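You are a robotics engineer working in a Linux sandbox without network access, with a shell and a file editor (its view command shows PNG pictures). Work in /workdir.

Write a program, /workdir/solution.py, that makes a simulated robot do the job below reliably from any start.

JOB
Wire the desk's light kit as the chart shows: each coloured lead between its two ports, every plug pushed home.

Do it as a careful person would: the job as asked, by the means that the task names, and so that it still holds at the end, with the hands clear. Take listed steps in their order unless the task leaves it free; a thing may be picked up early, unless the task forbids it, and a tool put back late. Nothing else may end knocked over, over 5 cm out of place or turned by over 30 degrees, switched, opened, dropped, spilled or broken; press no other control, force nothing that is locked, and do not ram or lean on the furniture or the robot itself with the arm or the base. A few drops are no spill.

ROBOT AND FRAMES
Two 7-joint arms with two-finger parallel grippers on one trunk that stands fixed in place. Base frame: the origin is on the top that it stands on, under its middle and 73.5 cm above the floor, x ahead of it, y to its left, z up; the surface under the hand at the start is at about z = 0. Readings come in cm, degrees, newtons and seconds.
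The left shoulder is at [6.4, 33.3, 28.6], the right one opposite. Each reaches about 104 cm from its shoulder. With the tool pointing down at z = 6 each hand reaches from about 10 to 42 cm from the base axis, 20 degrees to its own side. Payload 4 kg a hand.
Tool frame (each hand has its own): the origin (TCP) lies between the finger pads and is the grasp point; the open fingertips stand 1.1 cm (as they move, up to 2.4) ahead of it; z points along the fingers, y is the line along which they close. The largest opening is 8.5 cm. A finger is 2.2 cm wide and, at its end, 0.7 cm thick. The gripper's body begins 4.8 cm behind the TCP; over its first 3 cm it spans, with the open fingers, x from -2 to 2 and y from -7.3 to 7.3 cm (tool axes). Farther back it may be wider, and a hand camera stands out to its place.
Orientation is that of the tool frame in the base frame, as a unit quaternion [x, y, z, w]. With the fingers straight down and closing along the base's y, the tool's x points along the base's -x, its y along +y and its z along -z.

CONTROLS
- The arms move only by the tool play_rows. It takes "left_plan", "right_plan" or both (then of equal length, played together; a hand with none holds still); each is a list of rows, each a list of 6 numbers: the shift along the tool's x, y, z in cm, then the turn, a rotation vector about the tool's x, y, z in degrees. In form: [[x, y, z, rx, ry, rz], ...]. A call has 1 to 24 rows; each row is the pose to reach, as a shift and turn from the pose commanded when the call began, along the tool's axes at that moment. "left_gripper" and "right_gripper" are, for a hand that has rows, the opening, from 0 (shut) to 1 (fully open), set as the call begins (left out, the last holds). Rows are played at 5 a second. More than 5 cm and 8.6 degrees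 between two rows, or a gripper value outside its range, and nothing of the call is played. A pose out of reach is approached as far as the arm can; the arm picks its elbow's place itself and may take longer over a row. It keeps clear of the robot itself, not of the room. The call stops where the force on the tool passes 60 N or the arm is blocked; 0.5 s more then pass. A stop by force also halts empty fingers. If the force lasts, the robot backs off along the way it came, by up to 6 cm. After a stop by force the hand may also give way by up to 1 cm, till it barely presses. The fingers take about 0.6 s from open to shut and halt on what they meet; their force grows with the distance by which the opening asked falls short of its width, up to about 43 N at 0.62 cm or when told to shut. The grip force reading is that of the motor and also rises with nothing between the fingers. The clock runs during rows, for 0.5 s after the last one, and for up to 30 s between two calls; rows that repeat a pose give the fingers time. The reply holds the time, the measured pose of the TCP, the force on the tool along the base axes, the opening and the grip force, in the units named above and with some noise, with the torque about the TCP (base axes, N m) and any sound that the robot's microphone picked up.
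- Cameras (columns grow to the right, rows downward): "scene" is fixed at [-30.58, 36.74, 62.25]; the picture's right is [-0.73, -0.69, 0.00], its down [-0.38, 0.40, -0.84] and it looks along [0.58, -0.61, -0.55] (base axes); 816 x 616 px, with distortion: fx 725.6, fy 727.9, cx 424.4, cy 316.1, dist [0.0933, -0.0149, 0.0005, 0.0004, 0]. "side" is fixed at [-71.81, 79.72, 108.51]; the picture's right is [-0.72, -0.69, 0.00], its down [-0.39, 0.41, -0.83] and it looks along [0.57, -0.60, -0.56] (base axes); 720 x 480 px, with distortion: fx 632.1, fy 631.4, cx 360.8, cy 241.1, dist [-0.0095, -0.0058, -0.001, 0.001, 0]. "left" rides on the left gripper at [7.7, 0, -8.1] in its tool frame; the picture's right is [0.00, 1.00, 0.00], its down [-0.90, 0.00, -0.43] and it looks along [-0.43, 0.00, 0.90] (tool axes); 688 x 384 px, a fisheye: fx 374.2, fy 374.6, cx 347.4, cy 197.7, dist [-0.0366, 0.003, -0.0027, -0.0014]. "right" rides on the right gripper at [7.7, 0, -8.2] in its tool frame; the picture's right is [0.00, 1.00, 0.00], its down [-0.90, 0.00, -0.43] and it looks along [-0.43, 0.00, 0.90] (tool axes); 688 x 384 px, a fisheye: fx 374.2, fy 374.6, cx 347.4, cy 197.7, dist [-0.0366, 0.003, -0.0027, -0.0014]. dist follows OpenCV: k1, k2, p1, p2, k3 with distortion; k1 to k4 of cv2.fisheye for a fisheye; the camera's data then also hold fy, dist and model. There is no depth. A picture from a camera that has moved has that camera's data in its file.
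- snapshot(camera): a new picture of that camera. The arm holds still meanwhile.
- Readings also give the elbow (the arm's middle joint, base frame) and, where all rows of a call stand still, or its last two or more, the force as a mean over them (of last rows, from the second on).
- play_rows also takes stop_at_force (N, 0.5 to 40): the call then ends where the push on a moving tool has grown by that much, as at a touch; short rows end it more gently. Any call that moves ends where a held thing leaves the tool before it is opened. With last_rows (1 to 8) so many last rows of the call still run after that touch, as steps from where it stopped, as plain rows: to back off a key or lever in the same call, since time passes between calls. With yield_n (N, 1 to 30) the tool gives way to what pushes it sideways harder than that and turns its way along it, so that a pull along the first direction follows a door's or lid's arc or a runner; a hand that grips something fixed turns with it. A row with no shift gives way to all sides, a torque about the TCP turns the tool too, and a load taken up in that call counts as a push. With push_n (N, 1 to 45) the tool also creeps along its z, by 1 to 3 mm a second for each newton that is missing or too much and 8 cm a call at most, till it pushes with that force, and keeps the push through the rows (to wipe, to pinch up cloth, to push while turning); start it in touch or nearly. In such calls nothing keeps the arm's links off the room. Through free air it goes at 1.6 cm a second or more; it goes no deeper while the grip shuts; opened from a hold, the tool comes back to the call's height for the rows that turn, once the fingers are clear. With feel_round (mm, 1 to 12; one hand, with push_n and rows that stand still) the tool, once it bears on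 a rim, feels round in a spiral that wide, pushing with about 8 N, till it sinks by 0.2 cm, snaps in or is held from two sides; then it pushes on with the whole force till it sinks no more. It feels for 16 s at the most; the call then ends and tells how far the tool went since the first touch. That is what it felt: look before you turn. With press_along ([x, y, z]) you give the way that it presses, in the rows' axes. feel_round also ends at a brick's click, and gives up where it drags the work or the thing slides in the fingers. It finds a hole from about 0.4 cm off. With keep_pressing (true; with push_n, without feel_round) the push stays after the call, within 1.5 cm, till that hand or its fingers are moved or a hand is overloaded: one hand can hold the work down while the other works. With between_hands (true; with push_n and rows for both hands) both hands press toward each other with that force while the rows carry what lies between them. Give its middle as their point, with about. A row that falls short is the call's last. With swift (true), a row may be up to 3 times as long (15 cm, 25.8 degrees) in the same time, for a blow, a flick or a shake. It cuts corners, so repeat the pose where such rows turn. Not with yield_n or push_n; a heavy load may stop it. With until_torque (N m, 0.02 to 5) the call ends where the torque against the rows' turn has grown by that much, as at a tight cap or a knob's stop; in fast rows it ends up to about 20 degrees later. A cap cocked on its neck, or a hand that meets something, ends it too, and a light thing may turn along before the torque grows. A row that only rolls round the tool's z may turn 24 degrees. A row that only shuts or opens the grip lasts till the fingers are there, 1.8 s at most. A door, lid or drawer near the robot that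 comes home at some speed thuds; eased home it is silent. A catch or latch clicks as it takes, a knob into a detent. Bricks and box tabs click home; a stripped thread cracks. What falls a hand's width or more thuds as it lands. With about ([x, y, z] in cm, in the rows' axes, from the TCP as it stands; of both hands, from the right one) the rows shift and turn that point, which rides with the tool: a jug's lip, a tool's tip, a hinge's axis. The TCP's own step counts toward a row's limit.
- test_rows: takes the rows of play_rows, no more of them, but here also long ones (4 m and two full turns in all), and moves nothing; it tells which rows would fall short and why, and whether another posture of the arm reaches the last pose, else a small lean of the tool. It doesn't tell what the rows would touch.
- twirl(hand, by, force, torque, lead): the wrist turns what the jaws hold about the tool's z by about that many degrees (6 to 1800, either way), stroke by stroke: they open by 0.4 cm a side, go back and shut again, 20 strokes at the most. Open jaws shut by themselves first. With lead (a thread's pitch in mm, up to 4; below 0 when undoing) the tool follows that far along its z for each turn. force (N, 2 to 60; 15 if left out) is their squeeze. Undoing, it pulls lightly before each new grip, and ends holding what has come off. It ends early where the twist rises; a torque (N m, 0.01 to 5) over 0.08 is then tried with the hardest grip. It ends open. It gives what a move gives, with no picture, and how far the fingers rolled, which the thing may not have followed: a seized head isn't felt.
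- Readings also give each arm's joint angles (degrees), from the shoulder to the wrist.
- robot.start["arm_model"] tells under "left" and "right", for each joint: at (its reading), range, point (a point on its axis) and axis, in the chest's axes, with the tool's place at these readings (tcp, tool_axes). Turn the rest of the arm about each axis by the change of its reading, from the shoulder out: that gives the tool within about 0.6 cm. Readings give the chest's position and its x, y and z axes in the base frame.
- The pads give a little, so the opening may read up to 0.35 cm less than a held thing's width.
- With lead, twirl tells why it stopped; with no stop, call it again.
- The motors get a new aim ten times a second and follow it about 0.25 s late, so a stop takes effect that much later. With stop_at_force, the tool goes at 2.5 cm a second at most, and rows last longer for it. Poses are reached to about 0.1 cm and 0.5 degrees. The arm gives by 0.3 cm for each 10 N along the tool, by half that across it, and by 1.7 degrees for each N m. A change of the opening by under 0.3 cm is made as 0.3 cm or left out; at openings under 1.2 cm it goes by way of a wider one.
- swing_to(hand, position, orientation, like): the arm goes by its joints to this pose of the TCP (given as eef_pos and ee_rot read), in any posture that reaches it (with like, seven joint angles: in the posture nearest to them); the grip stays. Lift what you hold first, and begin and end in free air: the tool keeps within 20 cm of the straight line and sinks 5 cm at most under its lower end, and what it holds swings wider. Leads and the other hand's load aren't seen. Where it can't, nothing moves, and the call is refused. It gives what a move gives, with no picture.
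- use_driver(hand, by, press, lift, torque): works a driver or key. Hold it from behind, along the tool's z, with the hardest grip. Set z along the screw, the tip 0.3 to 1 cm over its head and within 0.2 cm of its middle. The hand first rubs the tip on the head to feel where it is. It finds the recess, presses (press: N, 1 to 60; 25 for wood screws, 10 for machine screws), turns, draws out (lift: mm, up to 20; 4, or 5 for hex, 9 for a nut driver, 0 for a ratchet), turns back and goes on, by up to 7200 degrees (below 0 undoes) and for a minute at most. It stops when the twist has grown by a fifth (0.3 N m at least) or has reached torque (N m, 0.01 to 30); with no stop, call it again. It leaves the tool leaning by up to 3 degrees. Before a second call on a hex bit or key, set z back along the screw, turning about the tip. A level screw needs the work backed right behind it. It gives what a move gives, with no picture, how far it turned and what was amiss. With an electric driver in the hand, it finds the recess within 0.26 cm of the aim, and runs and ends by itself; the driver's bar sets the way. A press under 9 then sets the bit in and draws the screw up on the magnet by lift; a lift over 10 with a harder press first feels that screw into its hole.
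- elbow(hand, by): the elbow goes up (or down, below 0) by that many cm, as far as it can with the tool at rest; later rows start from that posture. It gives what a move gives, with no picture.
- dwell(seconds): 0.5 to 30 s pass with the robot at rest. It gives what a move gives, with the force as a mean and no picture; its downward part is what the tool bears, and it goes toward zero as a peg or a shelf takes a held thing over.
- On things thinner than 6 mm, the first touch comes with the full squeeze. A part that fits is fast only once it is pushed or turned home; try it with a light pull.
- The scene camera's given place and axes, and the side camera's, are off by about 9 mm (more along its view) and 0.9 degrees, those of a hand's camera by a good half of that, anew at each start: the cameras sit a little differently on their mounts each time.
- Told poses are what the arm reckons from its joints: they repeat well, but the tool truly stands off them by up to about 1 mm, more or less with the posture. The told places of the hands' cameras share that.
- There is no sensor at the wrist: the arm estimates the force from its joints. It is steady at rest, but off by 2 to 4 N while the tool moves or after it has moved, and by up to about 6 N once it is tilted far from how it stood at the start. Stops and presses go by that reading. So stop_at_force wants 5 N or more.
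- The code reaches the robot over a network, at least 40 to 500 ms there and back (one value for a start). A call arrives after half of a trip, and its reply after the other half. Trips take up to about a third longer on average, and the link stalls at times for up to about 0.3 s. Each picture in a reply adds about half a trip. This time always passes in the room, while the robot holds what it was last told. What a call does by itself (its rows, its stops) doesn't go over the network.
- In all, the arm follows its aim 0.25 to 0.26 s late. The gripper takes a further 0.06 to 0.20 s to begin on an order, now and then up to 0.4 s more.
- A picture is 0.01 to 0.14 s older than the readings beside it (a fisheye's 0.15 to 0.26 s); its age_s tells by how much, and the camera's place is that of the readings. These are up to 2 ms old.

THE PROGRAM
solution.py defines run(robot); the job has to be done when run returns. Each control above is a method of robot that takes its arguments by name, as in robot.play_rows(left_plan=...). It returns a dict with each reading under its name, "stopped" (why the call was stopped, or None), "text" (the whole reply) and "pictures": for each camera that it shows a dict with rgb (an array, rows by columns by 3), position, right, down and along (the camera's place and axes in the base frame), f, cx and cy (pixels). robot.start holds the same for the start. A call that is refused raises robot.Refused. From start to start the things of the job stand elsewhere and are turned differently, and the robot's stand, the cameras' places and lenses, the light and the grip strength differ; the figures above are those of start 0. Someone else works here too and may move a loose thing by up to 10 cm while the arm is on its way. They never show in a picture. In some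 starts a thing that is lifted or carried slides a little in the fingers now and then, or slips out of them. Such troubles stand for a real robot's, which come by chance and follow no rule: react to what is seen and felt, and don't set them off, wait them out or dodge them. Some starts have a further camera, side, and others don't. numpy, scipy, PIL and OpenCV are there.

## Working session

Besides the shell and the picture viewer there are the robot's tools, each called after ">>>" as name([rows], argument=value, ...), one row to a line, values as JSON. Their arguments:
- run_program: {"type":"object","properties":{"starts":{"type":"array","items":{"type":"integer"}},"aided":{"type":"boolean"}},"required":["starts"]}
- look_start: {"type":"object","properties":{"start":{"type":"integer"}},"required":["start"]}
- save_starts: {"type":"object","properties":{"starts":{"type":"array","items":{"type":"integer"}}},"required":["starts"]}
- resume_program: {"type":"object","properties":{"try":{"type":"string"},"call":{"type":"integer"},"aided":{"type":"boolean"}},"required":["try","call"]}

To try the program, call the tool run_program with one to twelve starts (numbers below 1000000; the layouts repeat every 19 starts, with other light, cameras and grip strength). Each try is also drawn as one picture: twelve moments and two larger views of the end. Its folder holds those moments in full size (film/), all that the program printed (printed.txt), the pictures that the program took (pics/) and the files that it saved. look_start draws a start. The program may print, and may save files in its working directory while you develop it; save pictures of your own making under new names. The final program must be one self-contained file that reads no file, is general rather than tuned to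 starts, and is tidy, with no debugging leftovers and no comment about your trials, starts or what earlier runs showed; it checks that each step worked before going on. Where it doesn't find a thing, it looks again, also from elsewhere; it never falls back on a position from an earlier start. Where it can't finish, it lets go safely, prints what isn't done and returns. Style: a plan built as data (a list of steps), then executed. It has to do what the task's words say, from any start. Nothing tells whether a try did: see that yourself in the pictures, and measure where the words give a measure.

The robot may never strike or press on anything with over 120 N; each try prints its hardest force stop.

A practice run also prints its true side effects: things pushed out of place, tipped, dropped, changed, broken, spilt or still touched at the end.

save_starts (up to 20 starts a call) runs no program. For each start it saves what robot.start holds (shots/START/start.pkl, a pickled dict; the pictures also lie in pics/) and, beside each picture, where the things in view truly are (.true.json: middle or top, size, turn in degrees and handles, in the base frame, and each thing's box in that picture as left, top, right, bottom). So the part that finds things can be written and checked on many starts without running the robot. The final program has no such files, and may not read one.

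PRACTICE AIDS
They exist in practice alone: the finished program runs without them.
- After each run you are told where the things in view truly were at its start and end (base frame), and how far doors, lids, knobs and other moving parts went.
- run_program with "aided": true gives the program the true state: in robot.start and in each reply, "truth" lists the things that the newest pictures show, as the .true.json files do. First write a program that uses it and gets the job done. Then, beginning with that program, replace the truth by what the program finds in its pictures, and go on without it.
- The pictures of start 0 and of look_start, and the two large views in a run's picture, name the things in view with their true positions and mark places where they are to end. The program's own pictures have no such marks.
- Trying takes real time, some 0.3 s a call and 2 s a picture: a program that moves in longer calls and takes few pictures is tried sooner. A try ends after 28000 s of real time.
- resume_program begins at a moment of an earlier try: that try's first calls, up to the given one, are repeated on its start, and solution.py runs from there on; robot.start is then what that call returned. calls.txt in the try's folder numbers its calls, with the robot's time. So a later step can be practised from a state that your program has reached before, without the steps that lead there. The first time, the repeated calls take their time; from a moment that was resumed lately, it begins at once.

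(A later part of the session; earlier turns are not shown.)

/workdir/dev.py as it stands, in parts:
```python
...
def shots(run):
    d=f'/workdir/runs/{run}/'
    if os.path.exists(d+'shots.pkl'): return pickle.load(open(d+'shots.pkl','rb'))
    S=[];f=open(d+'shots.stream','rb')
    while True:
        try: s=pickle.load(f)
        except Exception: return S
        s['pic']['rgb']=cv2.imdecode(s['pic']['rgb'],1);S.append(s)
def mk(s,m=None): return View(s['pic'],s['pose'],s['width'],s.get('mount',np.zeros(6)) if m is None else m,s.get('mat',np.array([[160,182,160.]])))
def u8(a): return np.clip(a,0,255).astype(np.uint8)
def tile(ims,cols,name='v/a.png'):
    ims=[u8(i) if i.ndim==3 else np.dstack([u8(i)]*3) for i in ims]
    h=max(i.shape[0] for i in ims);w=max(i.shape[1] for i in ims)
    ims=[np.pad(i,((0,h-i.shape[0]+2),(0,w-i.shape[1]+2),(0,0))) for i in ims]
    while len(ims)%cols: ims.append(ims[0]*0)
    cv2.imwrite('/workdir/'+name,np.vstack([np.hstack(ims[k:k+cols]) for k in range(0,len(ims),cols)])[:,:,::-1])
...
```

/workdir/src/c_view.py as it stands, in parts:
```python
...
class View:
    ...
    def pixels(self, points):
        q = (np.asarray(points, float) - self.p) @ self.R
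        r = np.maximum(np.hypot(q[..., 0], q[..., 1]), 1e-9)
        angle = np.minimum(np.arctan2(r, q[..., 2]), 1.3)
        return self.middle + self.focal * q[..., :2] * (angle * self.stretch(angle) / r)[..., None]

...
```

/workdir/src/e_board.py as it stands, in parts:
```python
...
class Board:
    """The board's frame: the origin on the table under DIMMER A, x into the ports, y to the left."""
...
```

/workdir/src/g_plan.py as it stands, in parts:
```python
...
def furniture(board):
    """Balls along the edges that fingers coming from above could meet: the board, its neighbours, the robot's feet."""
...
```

>>> run_program(starts=[148,167,141,144,151,126,123,124,127,128,130,131])

```text
start 148: the program ran to its end; ended at 798 s after 312 calls; force stops 0; side effects: none; picture: runs/015_start148/film.png
truly, at the start (base frame, cm): black lead middle [21.9, -3.8, 0.3]; black plug middle [25.0, 8.3, 0.6], turned -19.0 degrees; black plug middle [24.3, -16.0, 0.6], turned -164.0 degrees; red lead middle [8.2, -7.5, 0.3]; red plug middle [7.9, 5.0, 0.7], turned -3.0 degrees; red plug middle [13.9, -18.7, 0.7], turned -149.0 degrees; yellow lead middle [16.1, -35.8, 0.3]; yellow plug middle [18.9, -23.6, 0.7], turned -17.0 degrees; yellow plug middle [18.9, -48.0, 0.7], turned -163.0 degrees; blue lead middle [22.5, -36.9, 0.3]; blue plug middle [24.8, -24.6, 0.7], turned -15.0 degrees; blue plug middle [25.7, -49.0, 0.7], turned -161.0 degrees; amber bulb middle [36.5, -61.3, 4.7], turned -90.0 degrees; white bulb middle [28.5, -61.3, 4.7], turned -90.0 degrees; amber bulb middle [20.5, -61.3, 4.7], turned -90.0 degrees; end cap middle [37.5, -67.8, 1.4], turned -90.0 degrees
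truly, at the end (base frame, cm): black lead middle [18.9, 1.6, 3.0]; black plug middle [26.0, 6.0, 3.7], turned -90.0 degrees; black plug middle [26.0, -2.8, 3.7], turned -90.0 degrees; red lead middle [18.9, -12.9, 2.8]; red plug middle [26.0, -8.8, 3.7], turned -90.0 degrees; red plug middle [26.0, -16.5, 3.7], turned -90.0 degrees; yellow lead middle [19.1, -26.5, 3.0]; yellow plug middle [26.0, -21.0, 3.7], turned -90.0 degrees; yellow plug middle [26.0, -32.0, 3.7], turned -90.0 degrees; blue lead middle [19.1, -38.9, 0.3]; blue plug middle [18.7, -26.7, 0.7], turned -8.0 degrees; blue plug middle [25.8, -49.3, 0.7], turned -145.0 degrees; white bulb middle [28.5, -61.3, 4.7], turned -90.0 degrees; amber bulb middle [20.5, -61.3, 4.7], turned -90.0 degrees; amber bulb middle [36.5, -61.3, 4.7], turned -90.0 degrees; white bulb middle [12.5, -61.3, 4.7], turned -90.0 degrees
pinch: the fingers came down on something
pinch: the fingers came down on something
pinch: the fingers came down on something
Not done: the blue plug is not home in DIMMER B.
Not done: the blue plug is not home in STRIP.

start 167: the program ran to its end; ended at 769 s after 303 calls; force stops 0; side effects: none; picture: runs/015_start167/film.png
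truly, at the start (base frame, cm): black lead middle [21.9, -3.8, 0.3]; black plug middle [25.0, 8.3, 0.6], turned -19.0 degrees; black plug middle [24.3, -16.0, 0.6], turned -164.0 degrees; red lead middle [8.2, -7.5, 0.3]; red plug middle [7.9, 5.0, 0.7], turned -3.0 degrees; red plug middle [13.9, -18.7, 0.7], turned -149.0 degrees; yellow lead middle [16.1, -35.8, 0.3]; yellow plug middle [18.9, -23.6, 0.7], turned -17.0 degrees; yellow plug middle [18.9, -48.0, 0.7], turned -163.0 degrees; blue lead middle [22.5, -36.9, 0.3]; blue plug middle [24.8, -24.6, 0.7], turned -15.0 degrees; blue plug middle [25.7, -49.0, 0.7], turned -161.0 degrees; amber bulb middle [36.5, -61.3, 4.7], turned -90.0 degrees; white bulb middle [28.5, -61.3, 4.7], turned -90.0 degrees; amber bulb middle [20.5, -61.3, 4.7], turned -90.0 degrees; castor socket middle [28.0, 15.0, 2.0], turned -90.0 degrees
truly, at the end (base frame, cm): black lead middle [18.9, 1.6, 3.0]; black plug middle [26.0, 6.0, 3.7], turned -90.0 degrees; black plug middle [26.0, -2.8, 3.7], turned -90.0 degrees; red lead middle [18.9, -12.9, 2.8]; red plug middle [26.0, -8.8, 3.7], turned -90.0 degrees; red plug middle [26.0, -16.5, 3.7], turned -90.0 degrees; yellow lead middle [19.1, -26.5, 3.2]; yellow plug middle [26.0, -21.0, 3.7], turned -89.0 degrees; yellow plug middle [26.0, -32.0, 3.7], turned -90.0 degrees; blue lead middle [17.7, -31.6, 1.4]; blue plug middle [26.0, -25.5, 3.7], turned -90.0 degrees; blue plug middle [17.6, -43.5, 0.7], turned -172.0 degrees; white bulb middle [28.5, -61.3, 4.7], turned -90.0 degrees; amber bulb middle [20.5, -61.3, 4.7], turned -90.0 degrees; amber bulb middle [36.5, -61.3, 4.7], turned -90.0 degrees; white bulb middle [12.5, -61.3, 4.7], turned -90.0 degrees
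approach: the arm can't follow the way
Not done: the blue plug is not home in STRIP.

start 141: the program ran to its end; ended at 599 s after 271 calls; force stops 0; side effects: none; picture: runs/015_start141/film.png
truly, at the start (base frame, cm): black lead middle [27.5, -8.2, 0.3]; black plug middle [30.1, 3.9, 0.6], turned -17.0 degrees; black plug middle [30.4, -20.4, 0.6], turned -162.0 degrees; red lead middle [11.8, -13.7, 0.3]; red plug middle [16.7, -2.2, 0.7], turned -27.0 degrees; red plug middle [12.4, -26.2, 0.7], turned -173.0 degrees; yellow lead middle [14.5, -31.5, 0.3]; yellow plug middle [19.5, -20.1, 0.7], turned -28.0 degrees; yellow plug middle [15.0, -44.0, 0.7], turned -173.0 degrees; blue lead middle [24.8, -40.7, 0.3]; blue plug middle [26.5, -28.3, 0.7], turned -12.0 degrees; blue plug middle [28.7, -52.5, 0.7], turned -158.0 degrees; amber bulb middle [41.5, -66.3, 4.7], turned -90.0 degrees; white bulb middle [33.5, -66.3, 4.7], turned -90.0 degrees; end cap middle [42.5, -72.8, 1.4], turned -90.0 degrees; amber bulb middle [25.5, -66.3, 4.7], turned -90.0 degrees
truly, at the end (base frame, cm): black lead middle [24.7, -5.1, 2.4]; black plug middle [31.0, 1.0, 3.7], turned -90.0 degrees; black plug middle [31.0, -7.8, 3.7], turned -90.0 degrees; red lead middle [25.3, -14.9, 3.0]; red plug middle [31.0, -13.8, 3.7], turned -91.0 degrees; red plug middle [31.0, -21.5, 3.7], turned -91.0 degrees; yellow lead middle [24.1, -31.5, 3.1]; yellow plug middle [31.0, -26.0, 3.7], turned -90.0 degrees; yellow plug middle [31.0, -37.0, 3.7], turned -90.0 degrees; blue lead middle [24.4, -36.8, 2.9]; blue plug middle [31.0, -30.5, 3.7], turned -90.0 degrees; blue plug middle [31.0, -43.1, 3.7], turned -90.0 degrees; amber bulb middle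 [25.5, -66.3, 4.7], turned -90.0 degrees; white bulb middle [33.5, -66.3, 4.7], turned -90.0 degrees; white bulb middle [17.5, -66.3, 4.7], turned -90.0 degrees; castor holder middle [29.8, 61.7, 1.7], turned -90.0 degrees
All four leads are wired as the chart shows, with every plug home.

start 144: the program ran to its end; ended at 539 s after 239 calls; force stops 0; side effects: none; picture: runs/015_start144/film.png
truly, at the start (base frame, cm): black lead middle [26.9, -3.0, 0.3]; black plug middle [30.6, 9.0, 0.6], turned -21.0 degrees; black plug middle [28.8, -15.3, 0.6], turned -167.0 degrees; red lead middle [17.5, -3.7, 0.3]; red plug middle [19.8, 8.6, 0.7], turned -15.0 degrees; red plug middle [20.7, -15.8, 0.7], turned -161.0 degrees; yellow lead middle [17.2, -35.7, 0.3]; yellow plug middle [21.9, -24.2, 0.7], turned -24.0 degrees; yellow plug middle [17.9, -48.1, 0.7], turned -171.0 degrees; blue lead middle [18.1, -29.3, 0.5]; blue plug middle [13.9, -17.5, 0.7], turned 14.0 degrees; blue plug middle [26.9, -38.3, 0.7], turned -133.0 degrees; amber bulb middle [41.5, -61.3, 4.7], turned -90.0 degrees; white bulb middle [33.5, -61.3, 4.7], turned -90.0 degrees; amber bulb middle [25.5, -61.3, 4.7], turned -90.0 degrees; bulb holder middle [29.5, -61.3, 1.3], turned -90.0 degrees
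truly, at the end (base frame, cm): black lead middle [24.8, -0.8, 2.8]; black plug middle [30.9, 5.9, 3.7], turned -87.0 degrees; black plug middle [31.0, -2.8, 3.7], turned -90.0 degrees; red lead middle [24.8, -10.3, 3.1]; red plug middle [31.0, -8.8, 3.7], turned -90.0 degrees; red plug middle [31.0, -16.5, 3.7], turned -91.0 degrees; yellow lead middle [24.1, -26.5, 3.0]; yellow plug middle [31.0, -21.0, 3.7], turned -90.0 degrees; yellow plug middle [31.0, -32.0, 3.7], turned -90.0 degrees; blue lead middle [24.4, -31.9, 2.9]; blue plug middle [31.0, -25.5, 3.7], turned -90.0 degrees; blue plug middle [31.0, -38.1, 3.7], turned -90.0 degrees; amber bulb middle [25.5, -61.3, 4.7], turned -90.0 degrees; white bulb middle [33.5, -61.3, 4.7], turned -90.0 degrees; white bulb middle [17.5, -61.3, 4.7], turned -90.0 degrees; amber bulb middle [41.5, -61.3, 4.7], turned -90.0 degrees
All four leads are wired as the chart shows, with every plug home.

start 151: the program ran to its end; ended at 541 s after 255 calls; force stops 0; side effects: none; picture: runs/015_start151/film.png
truly, at the start (base frame, cm): black lead middle [26.5, -3.4, 0.3]; black plug middle [28.5, 8.9, 0.6], turned -14.0 degrees; black plug middle [30.1, -15.4, 0.6], turned -159.0 degrees; red lead middle [15.7, -3.6, 0.3]; red plug middle [21.4, 7.5, 0.7], turned -32.0 degrees; red plug middle [15.3, -16.1, 0.7], turned -177.0 degrees; yellow lead middle [17.3, -32.0, 0.3]; yellow plug middle [22.2, -20.5, 0.7], turned -28.0 degrees; yellow plug middle [17.8, -44.5, 0.7], turned -173.0 degrees; blue lead middle [24.6, -35.1, 0.3]; blue plug middle [28.5, -23.2, 0.7], turned -23.0 degrees; blue plug middle [26.1, -47.5, 0.7], turned -169.0 degrees; amber bulb middle [41.5, -61.3, 4.7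], turned -90.0 degrees; white bulb middle [33.5, -61.3, 4.7], turned -90.0 degrees; amber bulb middle [25.5, -61.3, 4.7], turned -90.0 degrees; end cap middle [42.5, -67.8, 1.4], turned -90.0 degrees
truly, at the end (base frame, cm): black lead middle [25.0, -0.8, 2.8]; black plug middle [31.0, 6.0, 3.7], turned -90.0 degrees; black plug middle [31.0, -2.8, 3.7], turned -90.0 degrees; red lead middle [24.7, -10.4, 3.1]; red plug middle [31.0, -8.8, 3.7], turned -90.0 degrees; red plug middle [31.0, -16.5, 3.7], turned -90.0 degrees; yellow lead middle [24.1, -26.5, 3.0]; yellow plug middle [31.0, -21.0, 3.7], turned -90.0 degrees; yellow plug middle [31.0, -32.0, 3.7], turned -90.0 degrees; blue lead middle [24.4, -31.9, 2.9]; blue plug middle [31.0, -25.5, 3.7], turned -90.0 degrees; blue plug middle [31.0, -38.1, 3.7], turned -90.0 degrees; amber bulb middle [25.5, -61.3, 4.7], turned -90.0 degrees; white bulb middle [33.5, -61.3, 4.7], turned -90.0 degrees; white bulb middle [17.5, -61.3, 4.7], turned -90.0 degrees; amber bulb middle [41.5, -61.3, 4.7], turned -90.0 degrees
All four leads are wired as the chart shows, with every plug home.

start 126: the program ran to its end; ended at 689 s after 262 calls; force stops 0; side effects: none; picture: runs/015_start126/film.png
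truly, at the start (base frame, cm): black lead middle [25.0, -13.2, 0.3]; black plug middle [27.8, -1.0, 0.6], turned -17.0 degrees; black plug middle [27.8, -25.4, 0.6], turned -163.0 degrees; red lead middle [18.5, -10.5, 0.3]; red plug middle [23.4, 1.0, 0.7], turned -27.0 degrees; red plug middle [19.1, -23.0, 0.7], turned -173.0 degrees; yellow lead middle [17.6, -45.0, 0.3]; yellow plug middle [19.6, -32.7, 0.7], turned -14.0 degrees; yellow plug middle [21.0, -57.0, 0.7], turned -160.0 degrees; blue lead middle [24.6, -46.1, 0.3]; blue plug middle [29.5, -34.6, 0.7], turned -27.0 degrees; blue plug middle [25.2, -58.5, 0.7], turned -173.0 degrees; amber bulb middle [41.5, -71.3, 4.7], turned -90.0 degrees; white bulb middle [33.5, -71.3, 4.7], turned -90.0 degrees; amber bulb middle [25.5, -71.3, 4.7], turned -90.0 degrees; castor socket middle [33.0, 5.0, 2.0], turned -90.0 degrees
truly, at the end (base frame, cm): black lead middle [25.1, -10.8, 3.0]; black plug middle [31.0, -4.0, 3.7], turned -90.0 degrees; black plug middle [31.0, -12.8, 3.7], turned -90.0 degrees; red lead middle [24.7, -20.4, 3.2]; red plug middle [31.0, -18.7, 3.7], turned -92.0 degrees; red plug middle [31.0, -26.5, 3.7], turned -91.0 degrees; yellow lead middle [24.1, -36.5, 2.7]; yellow plug middle [31.0, -31.0, 3.7], turned -90.0 degrees; yellow plug middle [31.0, -42.0, 3.6], turned -90.0 degrees; blue lead middle [24.4, -41.9, 2.5]; blue plug middle [31.0, -35.5, 3.7], turned -90.0 degrees; blue plug middle [31.0, -48.1, 3.6], turned -90.0 degrees; amber bulb middle [25.5, -71.3, 4.7], turned -90.0 degrees; white bulb middle [33.5, -71.3, 4.7], turned -90.0 degrees; white bulb middle [17.5, -71.3, 4.7], turned -90.0 degrees; amber bulb middle [41.5, -71.3, 4.7], turned -90.0 degrees
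All four leads are wired as the chart shows, with every plug home.

start 123: the program ran to its end; ended at 630 s after 285 calls; force stops 0; side effects: none; picture: runs/015_start123/film.png
truly, at the start (base frame, cm): black lead middle [26.5, 5.6, 0.3]; black plug middle [28.5, 17.9, 0.6], turned -14.0 degrees; black plug middle [30.0, -6.4, 0.6], turned -159.0 degrees; red lead middle [12.4, -1.4, 0.3]; red plug middle [13.6, 11.0, 0.7], turned -10.0 degrees; red plug middle [16.5, -13.2, 0.7], turned -157.0 degrees; yellow lead middle [12.5, -16.1, 0.4]; yellow plug middle [14.8, -3.9, 0.7], turned -16.0 degrees; yellow plug middle [15.9, -28.1, 0.7], turned -160.0 degrees; blue lead middle [26.0, -25.0, 0.3]; blue plug middle [29.4, -13.0, 0.7], turned -20.0 degrees; blue plug middle [28.1, -37.3, 0.7], turned -166.0 degrees; amber bulb middle [41.5, -51.3, 4.7], turned -90.0 degrees; white bulb middle [33.5, -51.3, 4.7], turned -90.0 degrees; amber bulb middle [25.5, -51.3, 4.7], turned -90.0 degrees; bulb holder middle [29.5, -51.3, 1.3], turned -90.0 degrees
truly, at the end (base frame, cm): black lead middle [23.9, 11.6, 2.9]; black plug middle [31.0, 16.0, 3.7], turned -90.0 degrees; black plug middle [31.0, 7.2, 3.7], turned -90.0 degrees; red lead middle [23.9, -2.6, 3.0]; red plug middle [31.0, 1.2, 3.7], turned -90.0 degrees; red plug middle [31.0, -6.5, 3.7], turned -90.0 degrees; yellow lead middle [24.1, -16.5, 3.0]; yellow plug middle [31.0, -11.0, 3.7], turned -90.0 degrees; yellow plug middle [31.0, -22.0, 3.7], turned -90.0 degrees; blue lead middle [24.4, -21.8, 2.8]; blue plug middle [31.0, -15.5, 3.7], turned -90.0 degrees; blue plug middle [31.0, -28.1, 3.7], turned -90.0 degrees; amber bulb middle [25.5, -51.3, 4.7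], turned -90.0 degrees; white bulb middle [33.5, -51.3, 4.7], turned -90.0 degrees; white bulb middle [17.5, -51.3, 4.7], turned -90.0 degrees; amber bulb middle [41.5, -51.3, 4.7], turned -90.0 degrees
All four leads are wired as the chart shows, with every plug home.

start 124: the program ran to its end; ended at 711 s after 305 calls; force stops 0; side effects: none; picture: runs/015_start124/film.png
truly, at the start (base frame, cm): black lead middle [12.2, 0.8, 0.3]; black plug middle [13.8, 13.2, 0.6], turned -10.0 degrees; black plug middle [15.9, -11.1, 0.7], turned -158.0 degrees; red lead middle [18.4, 6.2, 0.3]; red plug middle [18.1, 18.7, 0.7], turned -3.0 degrees; red plug middle [24.0, -4.9, 0.7], turned -149.0 degrees; yellow lead middle [14.2, -15.3, 0.3]; yellow plug middle [17.9, -3.4, 0.7], turned -22.0 degrees; yellow plug middle [15.9, -27.7, 0.7], turned -168.0 degrees; blue lead middle [22.8, -26.0, 0.3]; blue plug middle [26.1, -13.9, 0.7], turned -20.0 degrees; blue plug middle [24.9, -38.3, 0.7], turned -166.0 degrees; amber bulb middle [41.5, -51.3, 4.7], turned -90.0 degrees; white bulb middle [33.5, -51.3, 4.7], turned -90.0 degrees; amber bulb middle [25.5, -51.3, 4.7], turned -90.0 degrees; end cap middle [42.5, -57.8, 1.4], turned -90.0 degrees
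truly, at the end (base frame, cm): black lead middle [23.9, 11.6, 3.0]; black plug middle [31.0, 16.0, 3.7], turned -90.0 degrees; black plug middle [31.0, 7.2, 3.7], turned -90.0 degrees; red lead middle [23.9, -2.6, 2.9]; red plug middle [31.0, 1.2, 3.7], turned -90.0 degrees; red plug middle [31.0, -6.5, 3.7], turned -90.0 degrees; yellow lead middle [24.1, -16.5, 3.0]; yellow plug middle [31.0, -11.0, 3.7], turned -90.0 degrees; yellow plug middle [31.0, -22.0, 3.7], turned -90.0 degrees; blue lead middle [24.4, -21.8, 2.8]; blue plug middle [31.0, -15.5, 3.7], turned -90.0 degrees; blue plug middle [31.0, -28.1, 3.7], turned -90.0 degrees; amber bulb middle [25.5, -51.3, 4.7], turned -90.0 degrees; white bulb middle [33.5, -51.3, 4.7], turned -90.0 degrees; white bulb middle [17.5, -51.3, 4.7], turned -90.0 degrees; amber bulb middle [41.5, -51.3, 4.7], turned -90.0 degrees
All four leads are wired as the chart shows, with every plug home.

start 127: the program ran to its end; ended at 518 s after 229 calls; force stops 0; side effects: none; picture: runs/015_start127/film.png
truly, at the start (base frame, cm): black lead middle [15.0, -2.2, 1.0]; black plug middle [17.3, 10.0, 0.6], turned -15.0 degrees; black plug middle [18.0, -14.3, 0.6], turned -161.0 degrees; red lead middle [18.3, 5.2, 0.3]; red plug middle [20.4, 17.7, 0.7], turned -15.0 degrees; red plug middle [21.2, -6.7, 0.7], turned -161.0 degrees; yellow lead middle [14.8, -17.8, 0.3]; yellow plug middle [14.9, -5.3, 0.7], turned -5.0 degrees; yellow plug middle [20.1, -29.2, 0.7], turned -151.0 degrees; blue lead middle [25.4, -22.5, 0.3]; blue plug middle [30.1, -10.9, 0.7], turned -27.0 degrees; blue plug middle [26.2, -35.0, 0.7], turned -172.0 degrees; amber bulb middle [41.5, -51.3, 4.7],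 turned -90.0 degrees; white bulb middle [33.5, -51.3, 4.7], turned -90.0 degrees; end cap middle [42.5, -57.8, 1.4], turned -90.0 degrees; amber bulb middle [25.5, -51.3, 4.7], turned -90.0 degrees
truly, at the end (base frame, cm): black lead middle [23.9, 11.7, 3.6]; black plug middle [31.0, 16.0, 3.6], turned -90.0 degrees; black plug middle [31.0, 7.2, 3.7], turned -90.0 degrees; red lead middle [24.0, -3.4, 3.0]; red plug middle [31.0, 1.2, 3.7], turned -90.0 degrees; red plug middle [31.0, -6.5, 3.7], turned -90.0 degrees; yellow lead middle [24.1, -16.5, 3.0]; yellow plug middle [31.0, -11.0, 3.7], turned -89.0 degrees; yellow plug middle [31.0, -22.0, 3.7], turned -90.0 degrees; blue lead middle [24.4, -21.9, 2.8]; blue plug middle [31.0, -15.5, 3.7], turned -90.0 degrees; blue plug middle [31.0, -28.1, 3.7], turned -90.0 degrees; amber bulb middle [25.5, -51.3, 4.7], turned -90.0 degrees; white bulb middle [33.5, -51.3, 4.7], turned -90.0 degrees; white bulb middle [17.5, -51.3, 4.7], turned -90.0 degrees; amber bulb middle [41.5, -51.3, 4.7], turned -90.0 degrees
All four leads are wired as the chart shows, with every plug home.

start 128: the program ran to its end; ended at 499 s after 235 calls; force stops 0; side effects: none; picture: runs/015_start128/film.png
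truly, at the start (base frame, cm): black lead middle [26.9, 1.7, 0.3]; black plug middle [29.7, 13.9, 0.6], turned -17.0 degrees; black plug middle [29.6, -10.5, 0.6], turned -163.0 degrees; red lead middle [10.8, -6.0, 0.3]; red plug middle [16.2, 5.3, 0.7], turned -30.0 degrees; red plug middle [10.8, -18.5, 0.7], turned -176.0 degrees; yellow lead middle [13.5, -20.5, 0.3]; yellow plug middle [15.4, -8.2, 0.7], turned -13.0 degrees; yellow plug middle [17.1, -32.5, 0.7], turned -159.0 degrees; blue lead middle [25.0, -29.0, 0.3]; blue plug middle [29.5, -17.3, 0.7], turned -26.0 degrees; blue plug middle [25.9, -41.4, 0.7], turned -171.0 degrees; amber bulb middle [41.5, -56.3, 4.7], turned -90.0 degrees; white bulb middle [33.5, -56.3, 4.7], turned -90.0 degrees; amber bulb middle [25.5, -56.3, 4.7], turned -90.0 degrees; end cap middle [42.5, -62.8, 1.4], turned -90.0 degrees
truly, at the end (base frame, cm): black lead middle [23.9, 6.6, 2.9]; black plug middle [31.0, 11.0, 3.7], turned -90.0 degrees; black plug middle [31.0, 2.2, 3.7], turned -90.0 degrees; red lead middle [23.9, -7.6, 3.0]; red plug middle [31.0, -3.8, 3.7], turned -90.0 degrees; red plug middle [31.0, -11.5, 3.7], turned -90.0 degrees; yellow lead middle [24.1, -21.5, 3.1]; yellow plug middle [31.0, -16.0, 3.7], turned -90.0 degrees; yellow plug middle [31.0, -27.0, 3.7], turned -90.0 degrees; blue lead middle [24.4, -26.9, 2.9]; blue plug middle [31.0, -20.5, 3.7], turned -90.0 degrees; blue plug middle [31.0, -33.1, 3.7], turned -90.0 degrees; amber bulb middle [25.5, -56.3, 4.7], turned -90.0 degrees; white bulb middle [33.5, -56.3, 4.7], turned -90.0 degrees; white bulb middle [17.5, -56.3, 4.7], turned -90.0 degrees; amber bulb middle [41.5, -56.3, 4.7], turned -90.0 degrees
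All four leads are wired as the chart shows, with every plug home.

start 130: the program ran to its end; ended at 509 s after 238 calls; force stops 0; side effects: none; picture: runs/015_start130/film.png
truly, at the start (base frame, cm): black lead middle [14.4, 2.3, 0.3]; black plug middle [15.3, 14.7, 0.6], turned -9.0 degrees; black plug middle [18.9, -9.4, 0.6], turned -156.0 degrees; red lead middle [10.7, -3.3, 0.5]; red plug middle [18.2, 6.6, 0.7], turned -43.0 degrees; red plug middle [8.4, -15.5, 0.7], turned 173.0 degrees; yellow lead middle [13.2, -22.4, 0.3]; yellow plug middle [12.9, -9.9, 0.7], turned -3.0 degrees; yellow plug middle [18.7, -33.6, 0.7], turned -149.0 degrees; blue lead middle [24.7, -25.3, 0.3]; blue plug middle [25.5, -12.8, 0.7], turned -8.0 degrees; blue plug middle [29.4, -36.9, 0.7], turned -154.0 degrees; amber bulb middle [41.5, -51.3, 4.7], turned -90.0 degrees; white bulb middle [33.5, -51.3, 4.7], turned -90.0 degrees; end cap middle [42.5, -57.8, 1.4], turned -90.0 degrees; amber bulb middle [25.5, -51.3, 4.7], turned -90.0 degrees
truly, at the end (base frame, cm): black lead middle [24.6, 9.8, 2.7]; black plug middle [31.0, 16.0, 3.7], turned -90.0 degrees; black plug middle [31.0, 7.2, 3.7], turned -90.0 degrees; red lead middle [25.2, 0.2, 3.1]; red plug middle [31.0, 1.3, 3.7], turned -92.0 degrees; red plug middle [31.0, -6.5, 3.7], turned -90.0 degrees; yellow lead middle [24.1, -16.5, 3.0]; yellow plug middle [31.0, -11.0, 3.7], turned -90.0 degrees; yellow plug middle [31.0, -22.0, 3.7], turned -90.0 degrees; blue lead middle [24.4, -21.8, 2.9]; blue plug middle [31.0, -15.5, 3.7], turned -90.0 degrees; blue plug middle [31.0, -28.1, 3.7], turned -90.0 degrees; amber bulb middle [25.5, -51.3, 4.7], turned -90.0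 degrees; white bulb middle [33.5, -51.3, 4.7], turned -90.0 degrees; white bulb middle [17.5, -51.3, 4.7], turned -90.0 degrees; amber bulb middle [41.5, -51.3, 4.7], turned -90.0 degrees
All four leads are wired as the chart shows, with every plug home.

start 131: the program ran to its end; ended at 582 s after 270 calls; force stops 0; side effects: none; picture: runs/015_start131/film.png
truly, at the start (base frame, cm): black lead middle [26.3, 5.9, 0.3]; black plug middle [29.4, 18.0, 0.6], turned -16.0 degrees; black plug middle [29.0, -6.1, 0.6], turned -158.0 degrees; red lead middle [23.6, 10.8, 0.5]; red plug middle [22.0, 23.1, 0.7], turned 3.0 degrees; red plug middle [30.6, 0.4, 0.7], turned -142.0 degrees; yellow lead middle [13.1, -16.3, 0.3]; yellow plug middle [17.3, -4.5, 0.7], turned -24.0 degrees; yellow plug middle [14.4, -28.7, 0.7], turned -170.0 degrees; blue lead middle [23.4, -26.8, 0.3]; blue plug middle [26.4, -14.7, 0.7], turned -18.0 degrees; blue plug middle [25.9, -39.1, 0.7], turned -164.0 degrees; amber bulb middle [41.5, -51.3, 4.7], turned -90.0 degrees; white bulb middle [33.5, -51.3, 4.7], turned -90.0 degrees; end cap middle [42.5, -57.8, 1.4], turned -90.0 degrees; amber bulb middle [25.5, -51.3, 4.7], turned -90.0 degrees
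truly, at the end (base frame, cm): black lead middle [23.9, 11.4, 2.7]; black plug middle [31.0, 16.0, 3.7], turned -90.0 degrees; black plug middle [31.0, 7.2, 3.7], turned -90.0 degrees; red lead middle [23.8, -2.6, 3.2]; red plug middle [31.0, 1.2, 3.7], turned -90.0 degrees; red plug middle [31.0, -6.5, 3.8], turned -90.0 degrees; yellow lead middle [24.1, -16.5, 2.9]; yellow plug middle [31.0, -11.0, 3.7], turned -90.0 degrees; yellow plug middle [31.0, -22.0, 3.6], turned -90.0 degrees; blue lead middle [24.4, -21.9, 2.7]; blue plug middle [31.0, -15.5, 3.7], turned -90.0 degrees; blue plug middle [31.0, -28.1, 3.7], turned -90.0 degrees; amber bulb middle [25.5, -51.3, 4.7], turned -90.0 degrees; white bulb middle [33.5, -51.3, 4.7], turned -90.0 degrees; white bulb middle [17.5, -51.3, 4.7], turned -90.0 degrees; amber bulb middle [41.5, -51.3, 4.7], turned -90.0 degrees
All four leads are wired as the chart shows, with every plug home.
```

```bash
cd /workdir && python sm.py 015_start148; python sm.py 015_start167; python sm.py 015 | grep -c . ; python sm.py 015 | grep "!!\|REFUSED\|NOCLICK\||f\|==" 
```

```text
== 015_start148
    0.1884472356079695  [-0.01, 0.11, -0.29, -0.5 , 0.54, -0.49] ,  [ 27.45, -21.06, 0.04]  [ 0.53, 0.11, -0.23, 0.04, -0.13, 0.31] ,  [ 27.4 , -21. , 0.04] 0.03249889006108894
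 bla SHIFT cord 21,-1>17,-1 l 25,9,71 R~ o1.7 |c -0.19
 bla PAD l 22,8,60 R~ o3.1 |t0.29 |p-0.19
 bla POWER USB l 20,-10,-61 R o3.1 |t0.49 |p-0.05
 red DIMMER IN l 14,-19,-59 R o2.8 |t0.44 |p-0.05
 red POWER 12 V l 9,-1,114 F~ o2.8 |t0.31 |p-0.16
 yel SPOT r 19,-48,-73 R~ o2.8 |t0.49 |p-0.02
 blu SHIFT cord 21,-37>19,-40 l 25,-25,74 F~ o1.7 |c -0.09
 blu STRIP r 26,-51,-59 R~ o2.8 !!pinch the fingers came down on something
 blu STRIP r 26,-51,-60 R~ o2.8 r10 !!pinch the fingers came down on something
 blu STRIP r 26,-51,-60 R~ o2.8 r10 !!pinch the fingers came down on something
 blu SHIFT>18,-26 l 23,-28,67 R~ o2.2
 yel SHIFT>15,-20 l 18,-19,59 R o2.2
 yel DIMMER A l 15,-19,75 R o2.8 |t0.48 |p0.01
== 015_start167
    0.21087577175733907  [ 0.18, 0.12, 0.96, 0.19, -0.15, 0.2 ] ,  [ 27.45, -21. , -0.05]  [ 0.49, -0.09, -0.15, 0.09, -0.09, -0.3 ] ,  [ 27.5 , -21.03, -0.05] 0.023411755157807645
 bla SHIFT cord 21,0>17,-3 l 25,9,70 R~ o1.7 |c -0.09
 bla PAD l 21,6,70 R o3.1 |t0.5 |p-0.02
 bla POWER USB l 20,-10,-62 R o3.1 |tilt 6.2 q0.93 |t0.51 |p0.05
 red DIMMER IN l 14,-19,-60 R o2.8 |t0.44 |p-0.01
 red POWER 12 V l 9,-1,115 F~ o2.8 |t0.28 |p-0.17
 yel SPOT r 19,-48,-73 R~ o2.8 |t0.42 |p-0.07
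 blu SHIFT cord 22,-42>20,-42 l 25,-25,75 F~ o1.7 |c 0.050
 blu SHIFT cord 19,-37>17,-38 l 23,-27,65 F o1.7 |c 1.110
 yel DIMMER A l 18,-19,59 R~ o2.8 |t0.47 |p-0.0
 blu DIMMER B l 21,-27,70 R o2.8 |t0.49 |p0.0
 blu SHIFT>18,-43 l 21,-43,-63 R~ o2.2 !!approach the arm can't follow the way
 blu SHIFT cord 18,-37>17,-37 l 21,-43,-63 R o1.7 |c 0.050
150
== 015_start123
== 015_start124
 yel SPOT l 16,-28,-78 F~ o2.8 |tilt 5.1 q0.96 |held x0.2 z0.06 p0.0 q0.78 |t0.33 |p0.15 NOCLICK |p-0.26
== 015_start126
 yel SPOT r 21,-57,-70 R o2.8 |t0.99 |f0.62(-0.16,-0.34) |p0.35(-0.07,-0.17) NOCLICK |p-0.03(-0.11,-0.18)
 red POWER 12 V l 23,1,63 R o2.8 |t0.93 |f-0.07
== 015_start127
== 015_start128
== 015_start130
== 015_start131
 red DIMMER IN r 23,-5,-45 R o2.8 |t0.67 |p0.49 NOCLICK |p0.12(-0.03,-0.17)
== 015_start141
 bla POWER USB l 27,-19,-69 R~ o2.6 |tilt 10.1 q0.96 |t0.66 |p0.62 NOCLICK |p0.6 NOCLICK |t0.38 |p-0.24(-0.01,0.18)
== 015_start144
== 015_start148
 blu STRIP r 26,-51,-59 R~ o2.8 !!pinch the fingers came down on something
 blu STRIP r 26,-51,-60 R~ o2.8 r10 !!pinch the fingers came down on something
 blu STRIP r 26,-51,-60 R~ o2.8 r10 !!pinch the fingers came down on something
== 015_start151
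== 015_start167
 blu SHIFT>18,-43 l 21,-43,-63 R~ o2.2 !!approach the arm can't follow the way
```

```bash
cd /workdir && grep -n "CARRY\|SETBACK\|test\|rank\|RIGID\|refused" runs/015_start148/log.txt | cut -c1-260 | tail -48; grep -n -A14 "CARRY blue STRIP" runs/015_start148/log.txt | cut -c1-220 | head -16
```

```text
395:CARRY red POWER 12 V left [ 9.38 -1.49  0.7 ] 114 grasp [ 9.8  -2.43  2.7 ] [-0.14  0.31 -0.94] FWD goal [24.93 -8.81  5.7 ] None 3.5 2.8 0 [ 70.  39. -14.  95.   4.  66. -18.]
456:  rank yellow DIMMER A [ 18.86 -23.61   0.7 ] 73 0.98 harm 18.1 way 0.0
457:  rank yellow SPOT [ 18.86 -48.07   0.7 ] -73 0.98 harm 5.8 way 2.2
458:  rank blue STRIP [ 25.72 -49.03   0.7 ] -72 0.99 harm 6.2 way None
459:  rank blue DIMMER B [ 24.82 -24.61   0.7 ] 74 0.98 harm 22.6 way None
460:CARRY yellow SPOT right [ 18.86 -48.07   0.7 ] -73 grasp [ 18.77 -47.78   2.69] [-0.08  0.28 -0.96] REV goal [ 25.62 -32.     5.69] None 2.5 2.8 0 [-101.   34.  -58.  128.   26.   52.  -49.]
523:  rank yellow DIMMER A [ 17.51 -19.04   0.7 ] 58 0.98 harm 11.5 way 2.4
524:  rank blue DIMMER B [ 24.72 -24.64   0.7 ] 74 0.98 harm 17.5 way None
525:  rank blue STRIP [ 25.55 -48.96   0.7 ] -71 0.95 harm 10.5 way None
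526:CARRY blue None left [ 24.72 -24.64   0.7 ] 74 grasp [ 20.99 -36.9    2.58] [ 0.01 -0.17 -0.98] FWD goal [ 19.16 -39.71   2.73] [ 21.02 -37.31   0.22] 17.1 1.7 0.0 [74. 56. -7. 53.  5. 61.  6.]
527:RIGID (array([ 19.7 , -26.92,   0.85]), 89) False 0.8
582:  rank yellow DIMMER A [ 17.58 -18.94   0.7 ] 59 0.98 harm 11.5 way None
583:  rank blue STRIP [ 26.41 -50.56   0.7 ] -59 0.99 harm 9.1 way 2.3
584:  rank blue DIMMER B [ 22.96 -27.9    0.7 ] 68 0.99 harm 19.0 way None
585:CARRY blue STRIP right [ 26.41 -50.56   0.7 ] -59 grasp [ 26.26 -50.31   2.67] [-0.12  0.21 -0.97] REV goal [ 25.63 -38.15   5.67] None 2.8 2.8 0 [-84.  38. -56. 118.  29.  56. -48.]
599:SETBACK pinch the fingers came down on something
635:  rank yellow DIMMER A [ 17.53 -19.     0.7 ] 58 0.98 harm 11.5 way None
636:  rank blue DIMMER B [ 22.86 -27.92   0.7 ] 67 0.98 harm 19.0 way None
637:  rank blue STRIP [ 26.23 -50.53   0.7 ] -60 0.94 harm 10.7 way 1.8
638:CARRY blue STRIP right [ 26.23 -50.53   0.7 ] -60 grasp [ 26.08 -50.29   2.62] [-0.09  0.15 -0.98] REV goal [ 25.65 -38.49   5.6 ] None 2.4 2.8 10 [-86.  35. -58. 123.  31.  52. -51.]
652:SETBACK pinch the fingers came down on something
688:  rank yellow DIMMER A [ 17.52 -19.01   0.7 ] 58 0.98 harm 11.5 way None
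689:  rank blue DIMMER B [ 22.84 -27.91   0.7 ] 68 0.98 harm 19.0 way None
690:  rank blue STRIP [ 26.22 -50.51   0.7 ] -60 0.95 harm 12.7 way 1.8
691:CARRY blue STRIP right [ 26.22 -50.51   0.7 ] -60 grasp [ 26.08 -50.27   2.62] [-0.09  0.15 -0.98] REV goal [ 25.65 -38.49   5.6 ] None 2.4 2.8 10 [-86.  35. -58. 123.  31.  52. -52.]
705:SETBACK pinch the fingers came down on something
741:  rank yellow DIMMER A [ 17.5  -18.99   0.7 ] 59 0.98 harm 11.5 way 2.3
742:  rank blue DIMMER B [ 22.85 -27.9    0.7 ] 67 0.98 harm 19.0 way None
743:  rank blue STRIP [ 26.22 -50.52   0.7 ] -60 0.94 harm 14.3 way None
744:CARRY blue None left [ 22.85 -27.9    0.7 ] 67 grasp [ 22.6  -27.25   3.  ] [ 0.11 -0.27 -0.96] REV goal [ 18.26 -26.22   3.15] None 13.2 2.2 0.0 [  85.   40.   15.   90.  -14.   35. -130.]
745:RIGID (array([ 18.64, -26.81,   0.85]), 78) False 0.8
800:  rank yellow DIMMER A [ 17.61 -18.93   0.7 ] 59 0.98 harm 11.5 way None
801:  rank blue STRIP [ 25.78 -49.35   0.7 ] -55 0.99 harm 15.0 way None
802:  rank blue DIMMER B [ 18.66 -26.69   0.7 ] 82 0.98 harm 17.5 way 0.1
803:CARRY yellow None left [ 17.61 -18.93   0.7 ] 59 grasp [ 17.61 -18.93   2.51] [ 0.  0. -1.] REV goal [ 14.6  -19.54   2.66] None 2.5 2.2 0.0 [  86.   41.   14.   85.  -11.   56. -127.]
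804:RIGID (array([ 14.6 , -19.54,   0.85]), 71) True 2.5
857:  rank yellow DIMMER A [ 14.57 -19.29   0.7 ] 75 0.98 harm 11.5 way 0.2
858:  rank blue STRIP [ 25.78 -49.36   0.7 ] -55 0.99 harm 13.1 way None
859:  rank blue DIMMER B [ 18.67 -26.7    0.7 ] 82 0.98 harm 17.5 way 0.1
860:CARRY yellow DIMMER A left [ 14.57 -19.29   0.7 ] 75 grasp [ 14.51 -19.52   2.54] [-0.02 -0.07 -1.  ] REV goal [ 25.73 -21.06   5.54] None 0.6 2.8 0 [  90.   39.   18.   91.  -17.   50. -141.]
913:  rank blue STRIP [ 25.79 -49.32   0.7 ] -55 0.99 harm 9.5 way None
914:  rank blue DIMMER B [ 18.67 -26.68   0.7 ] 83 0.99 harm 15.0 way None
940:  rank blue DIMMER B [ 18.57 -26.72   0.7 ] 81 0.96 harm 15.0 way None
941:  rank blue STRIP [ 25.57 -49.31   0.7 ] -55 0.92 harm 9.5 way None
967:  rank blue STRIP [ 25.78 -49.36   0.7 ] -55 0.99 harm 9.5 way None
968:  rank blue DIMMER B [ 18.66 -26.71   0.7 ] 82 0.99 harm 15.0 way None
994:  rank blue DIMMER B [ 18.57 -26.71   0.7 ] 81 0.96 harm 15.0 way None
995:  rank blue STRIP [ 25.58 -49.28   0.7 ] -55 0.92 harm 9.5 way None
585:CARRY blue STRIP right [ 26.41 -50.56   0.7 ] -59 grasp [ 26.26 -50.31   2.67] [-0.12  0.21 -0.97] REV goal [ 25.63 -38.15   5.67] None 2.8 2.8 0 [-84.  38. -56. 118.  29.  56. -48.]
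586- step use left 471
587-      swing left [26.02 55.01 36.  ] [-0.02 -0.02  0.  ] [-35.  -2.  12.  99.   1.  83.  47.] [-34.  -2.  13.  99.   1.  83.  47.] None 481.6
588- step approach right 433
589-      play right 3 2.8 [ 26.02 -54.99  36.  ] [ 26.04 -54.96  35.93] F [0.1, 0.4, 1.3] w 2.85 None  483.7
590-      swing right [ 27.37 -52.18  22.  ] [-0.03 -0.04 -0.01] [-93.  27. -66. 109.  18.  73. -40.] [-91.  25. -62. 109.  16.  72. -37.] None 489.2
591-      play right 4 None [ 27.37 -52.18  11.4 ] [ 27.35 -52.15  11.39] F [-0.3, 0.3, 0.0] w 2.85 None  490.8
592- step take_aim right 491
593-    SHOT 41 take_aim []
594-    aim [-0.03  0.09  0.  ] 0.6 0.98
595-    tilt 1.0 [ 0.02 -0.02  0.04] 0.99
596- step pinch right 491
597-      play right 2 None [ 26.98 -51.46   8.49] [ 27.   -51.47   8.52] F [0.0, -0.4, 0.8] w 2.85 None  493.0
598-      play right 17 None [ 26.22 -50.22   2.67] [ 26.38 -50.41   3.67] F [0.2, -0.6, 2.0] w 2.85 None stopped in row 16 (right hand): the force on the tool changed by as much as was asked; the commanded pose now lies
599-SETBACK pinch the fingers came down on something
--
```

```bash
cd /workdir && grep -n "CARRY\|SETBACK\|test\|rank\|RIGID\|refused" runs/015_start167/log.txt | cut -c1-260 | tail -34; grep -n -A12 "CARRY blue None left \[ 2[01].* -4" runs/015_start167/log.txt | cut -c1-250 | head -16
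```

```text
465:  rank yellow SPOT [ 18.86 -47.95   0.7 ] -73 0.98 harm 5.8 way 2.2
466:  rank blue DIMMER B [ 24.85 -24.56   0.7 ] 74 0.99 harm 22.6 way None
467:  rank blue STRIP [ 25.72 -48.95   0.7 ] -71 0.99 harm 6.2 way None
468:CARRY yellow SPOT right [ 18.86 -47.95   0.7 ] -73 grasp [ 18.78 -47.66   2.69] [-0.08  0.28 -0.96] REV goal [ 25.7  -32.03   5.69] None 2.5 2.8 0 [-101.   34.  -59.  128.   26.   52.  -49.]
531:  rank yellow DIMMER A [ 17.61 -19.07   0.7 ] 59 0.98 harm 11.5 way 2.3
532:  rank blue STRIP [ 25.72 -48.98   0.7 ] -71 0.99 harm 10.5 way None
533:  rank blue DIMMER B [ 24.84 -24.62   0.7 ] 75 0.99 harm 17.5 way None
534:CARRY blue None left [ 24.84 -24.62   0.7 ] 75 grasp [ 21.79 -41.16   2.58] [ 0.07 -0.16 -0.98] FWD goal [ 20.5  -42.43   2.73] [ 21.95 -41.54   0.22] 19.2 1.7 0.0 [ 67.  73. -61.  33.  61.  81. -29.]
535:RIGID (array([ 19.07, -25.66,   0.85]), 90) False 0.8
590:  rank yellow DIMMER A [ 17.64 -18.98   0.7 ] 59 0.98 harm 11.5 way 1.7
591:  rank blue DIMMER B [ 23.4  -26.76   0.7 ] 65 0.99 harm 19.0 way None
592:  rank blue STRIP [ 25.71 -49.55   0.7 ] -61 0.99 harm 10.5 way None
593:CARRY blue None left [ 23.4  -26.76   0.7 ] 65 grasp [ 18.68 -36.96   2.42] [ 0.  0. -1.] FWD goal [ 17.06 -37.52   2.57] [ 18.68 -36.96   0.22] 16.0 1.7 0.0 [ 75.  74. -41.  19.  39.  92.   4.]
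594:RIGID (array([ 19.52, -26.54,   0.85]), 77) False 0.8
615:      refused it found no way there; nothing moved
647:  rank yellow DIMMER A [ 17.61 -18.98   0.7 ] 59 0.98 harm 11.5 way 1.8
648:  rank blue STRIP [ 25.15 -49.29   0.7 ] -52 0.99 harm 10.5 way None
649:  rank blue DIMMER B [ 20.56 -26.93   0.7 ] 70 0.98 harm 17.5 way 0.2
650:CARRY yellow DIMMER A left [ 17.61 -18.98   0.7 ] 59 grasp [ 17.1  -19.82   2.59] [ 0.06  0.1  -0.99] REV goal [ 24.99 -21.     5.59] None 3.1 2.8 0 [  90.   46.   16.   74.   -7.   66. -133.]
702:  rank blue DIMMER B [ 20.56 -26.95   0.7 ] 70 0.98 harm 12.0 way 0.2
703:  rank blue STRIP [ 25.15 -49.31   0.7 ] -52 0.98 harm 5.0 way None
704:CARRY blue DIMMER B left [ 20.56 -26.95   0.7 ] 70 grasp [ 20.46 -27.23   2.47] [ 0.  0. -1.] REV goal [ 25.66 -25.5    5.47] None 0.8 2.8 0 [  84.   52.   17.   62.  -15.   68. -138.]
754:  rank blue STRIP [ 20.88 -42.53   0.7 ] -63 0.98 harm 0.0 way None
778:  rank blue STRIP [ 20.85 -42.58   0.7 ] -63 0.99 harm 0.0 way None
802:  rank blue STRIP [ 20.85 -42.59   0.7 ] -63 0.98 harm 0.0 way None
826:  rank blue STRIP [ 20.84 -42.6    0.7 ] -63 0.99 harm 0.0 way None
827:CARRY blue None left [ 20.84 -42.6    0.7 ] -63 grasp [ 20.65 -42.22   2.68] [ 0.09 -0.19 -0.98] REV goal [ 18.18 -43.14   2.83] None 11.9 2.2 0.0 [ 77.  64. -13.  36.  17.  69. -23.]
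828:RIGID (array([ 18.24, -43.56,   0.85]), -81) True 2.5
835:SETBACK approach the arm can't follow the way
861:  rank blue STRIP [ 20.86 -42.56   0.7 ] -63 0.98 harm 1.5 way None
862:CARRY blue None left [ 20.86 -42.56   0.7 ] -63 grasp [ 17.7  -37.07   2.42] [ 0.  0. -1.] REV goal [ 16.89 -37.35   2.57] [ 17.7  -37.07   0.22] 14.4 1.7 0.0 [ 77.  72. -24.  20.  23.  90. -25.]
863:RIGID (array([ 18.57, -43.45,   0.85]), -78) True 2.5
884:      refused it found no way there; nothing moved
910:  rank blue STRIP [ 17.59 -43.44   0.7 ] -84 0.98 harm 3.0 way None
827:CARRY blue None left [ 20.84 -42.6    0.7 ] -63 grasp [ 20.65 -42.22   2.68] [ 0.09 -0.19 -0.98] REV goal [ 18.18 -43.14   2.83] None 11.9 2.2 0.0 [ 77.  64. -13.  36.  17.  69. -23.]
828-RIGID (array([ 18.24, -43.56,   0.85]), -81) True 2.5
829- step use right 689
830-      swing right [ 26.02 -55.    36.  ] [-0.05  0.01 -0.03] [ -8.  -4.  37. 100.   2.  83.  45.] [ -9.  -4.  37. 100.   2.  83.  45.] None 699.0
831- step approach left 679
832-      play left 3 2.2 [26. 55. 36.] [26.01 54.97 35.96] F [1.9, -0.3, -1.4] w 2.23 None  700.9
833-      swing left [ 16.7 -24.   30. ] [-0.   -0.03 -0.03] [ 72.  31. -17.  69.  14.  71. -26.] [ 72.  31. -16.  69.  14.  71. -26.] None 707.3
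834-      play left 8 None [ 19.81 -40.55  11.48] [ 17.51 -28.44  25.12] F [1.0, 0.2, 0.3] w 2.23 None  708.6
835-SETBACK approach the arm can't follow the way
836- step put_back left 709
837- step let_go left 709
838-      play left 1 None [ 17.51 -28.44  25.12] [ 17.51 -28.38  25.12] F [1.5, -0.2, 0.3] w 2.23 None  709.7
839-      play left 1 8.5 [ 17.51 -28.44  25.12] [ 18.19 -28.12  24.75] F [7.7, 0.9, -3.7] w 8.39 None  711.4
--
862:CARRY blue None left [ 20.86 -42.56   0.7 ] -63 grasp [ 17.7  -37.07   2.42] [ 0.  0. -1.] REV goal [ 16.89 -37.35   2.57] [ 17.7  -37.07   0.22] 14.4 1.7 0.0 [ 77.  72. -24.  20.  23.  90. -25.]
863-RIGID (array([ 18.57, -43.45,   0.85]), -78) True 2.5
```

```bash
cd /workdir && cat > t27.py <<'E'
from dev import *
S=shots(sys.argv[1]);ims=[]
for k in map(int,sys.argv[2].split(',')):
    v=mk(S[k]);b=Board(*S[k]['board']);im=cv2.resize(u8(v.rgb),None,fx=2,fy=2,interpolation=cv2.INTER_CUBIC)
    F=furniture(b)
    for q,z in zip((v.pixels(F[:,:3])+.5)*2-.5,F[:,2]):
        if abs(q).max()<3000: cv2.circle(im,tuple(np.round(q).astype(int).tolist()),2,(255,0,0) if z<2.1 else (0,255,0) if z<4.5 else (0,0,255) if z<6.5 else (255,0,255),-1)
    ims.append(im)
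tile(ims,1)
E
grep -n "SHOT" runs/015_start148/log.txt | sed -n 8,13p; python t27.py 015_start148 41,11
```

```text
32:    SHOT 7 view_ports 
34:    SHOT 8 view_ports 
36:    SHOT 9 view_ports 
38:    SHOT 10 view_ports 
40:    SHOT 11 view_ports 
42:    SHOT 12 view_ports 
```

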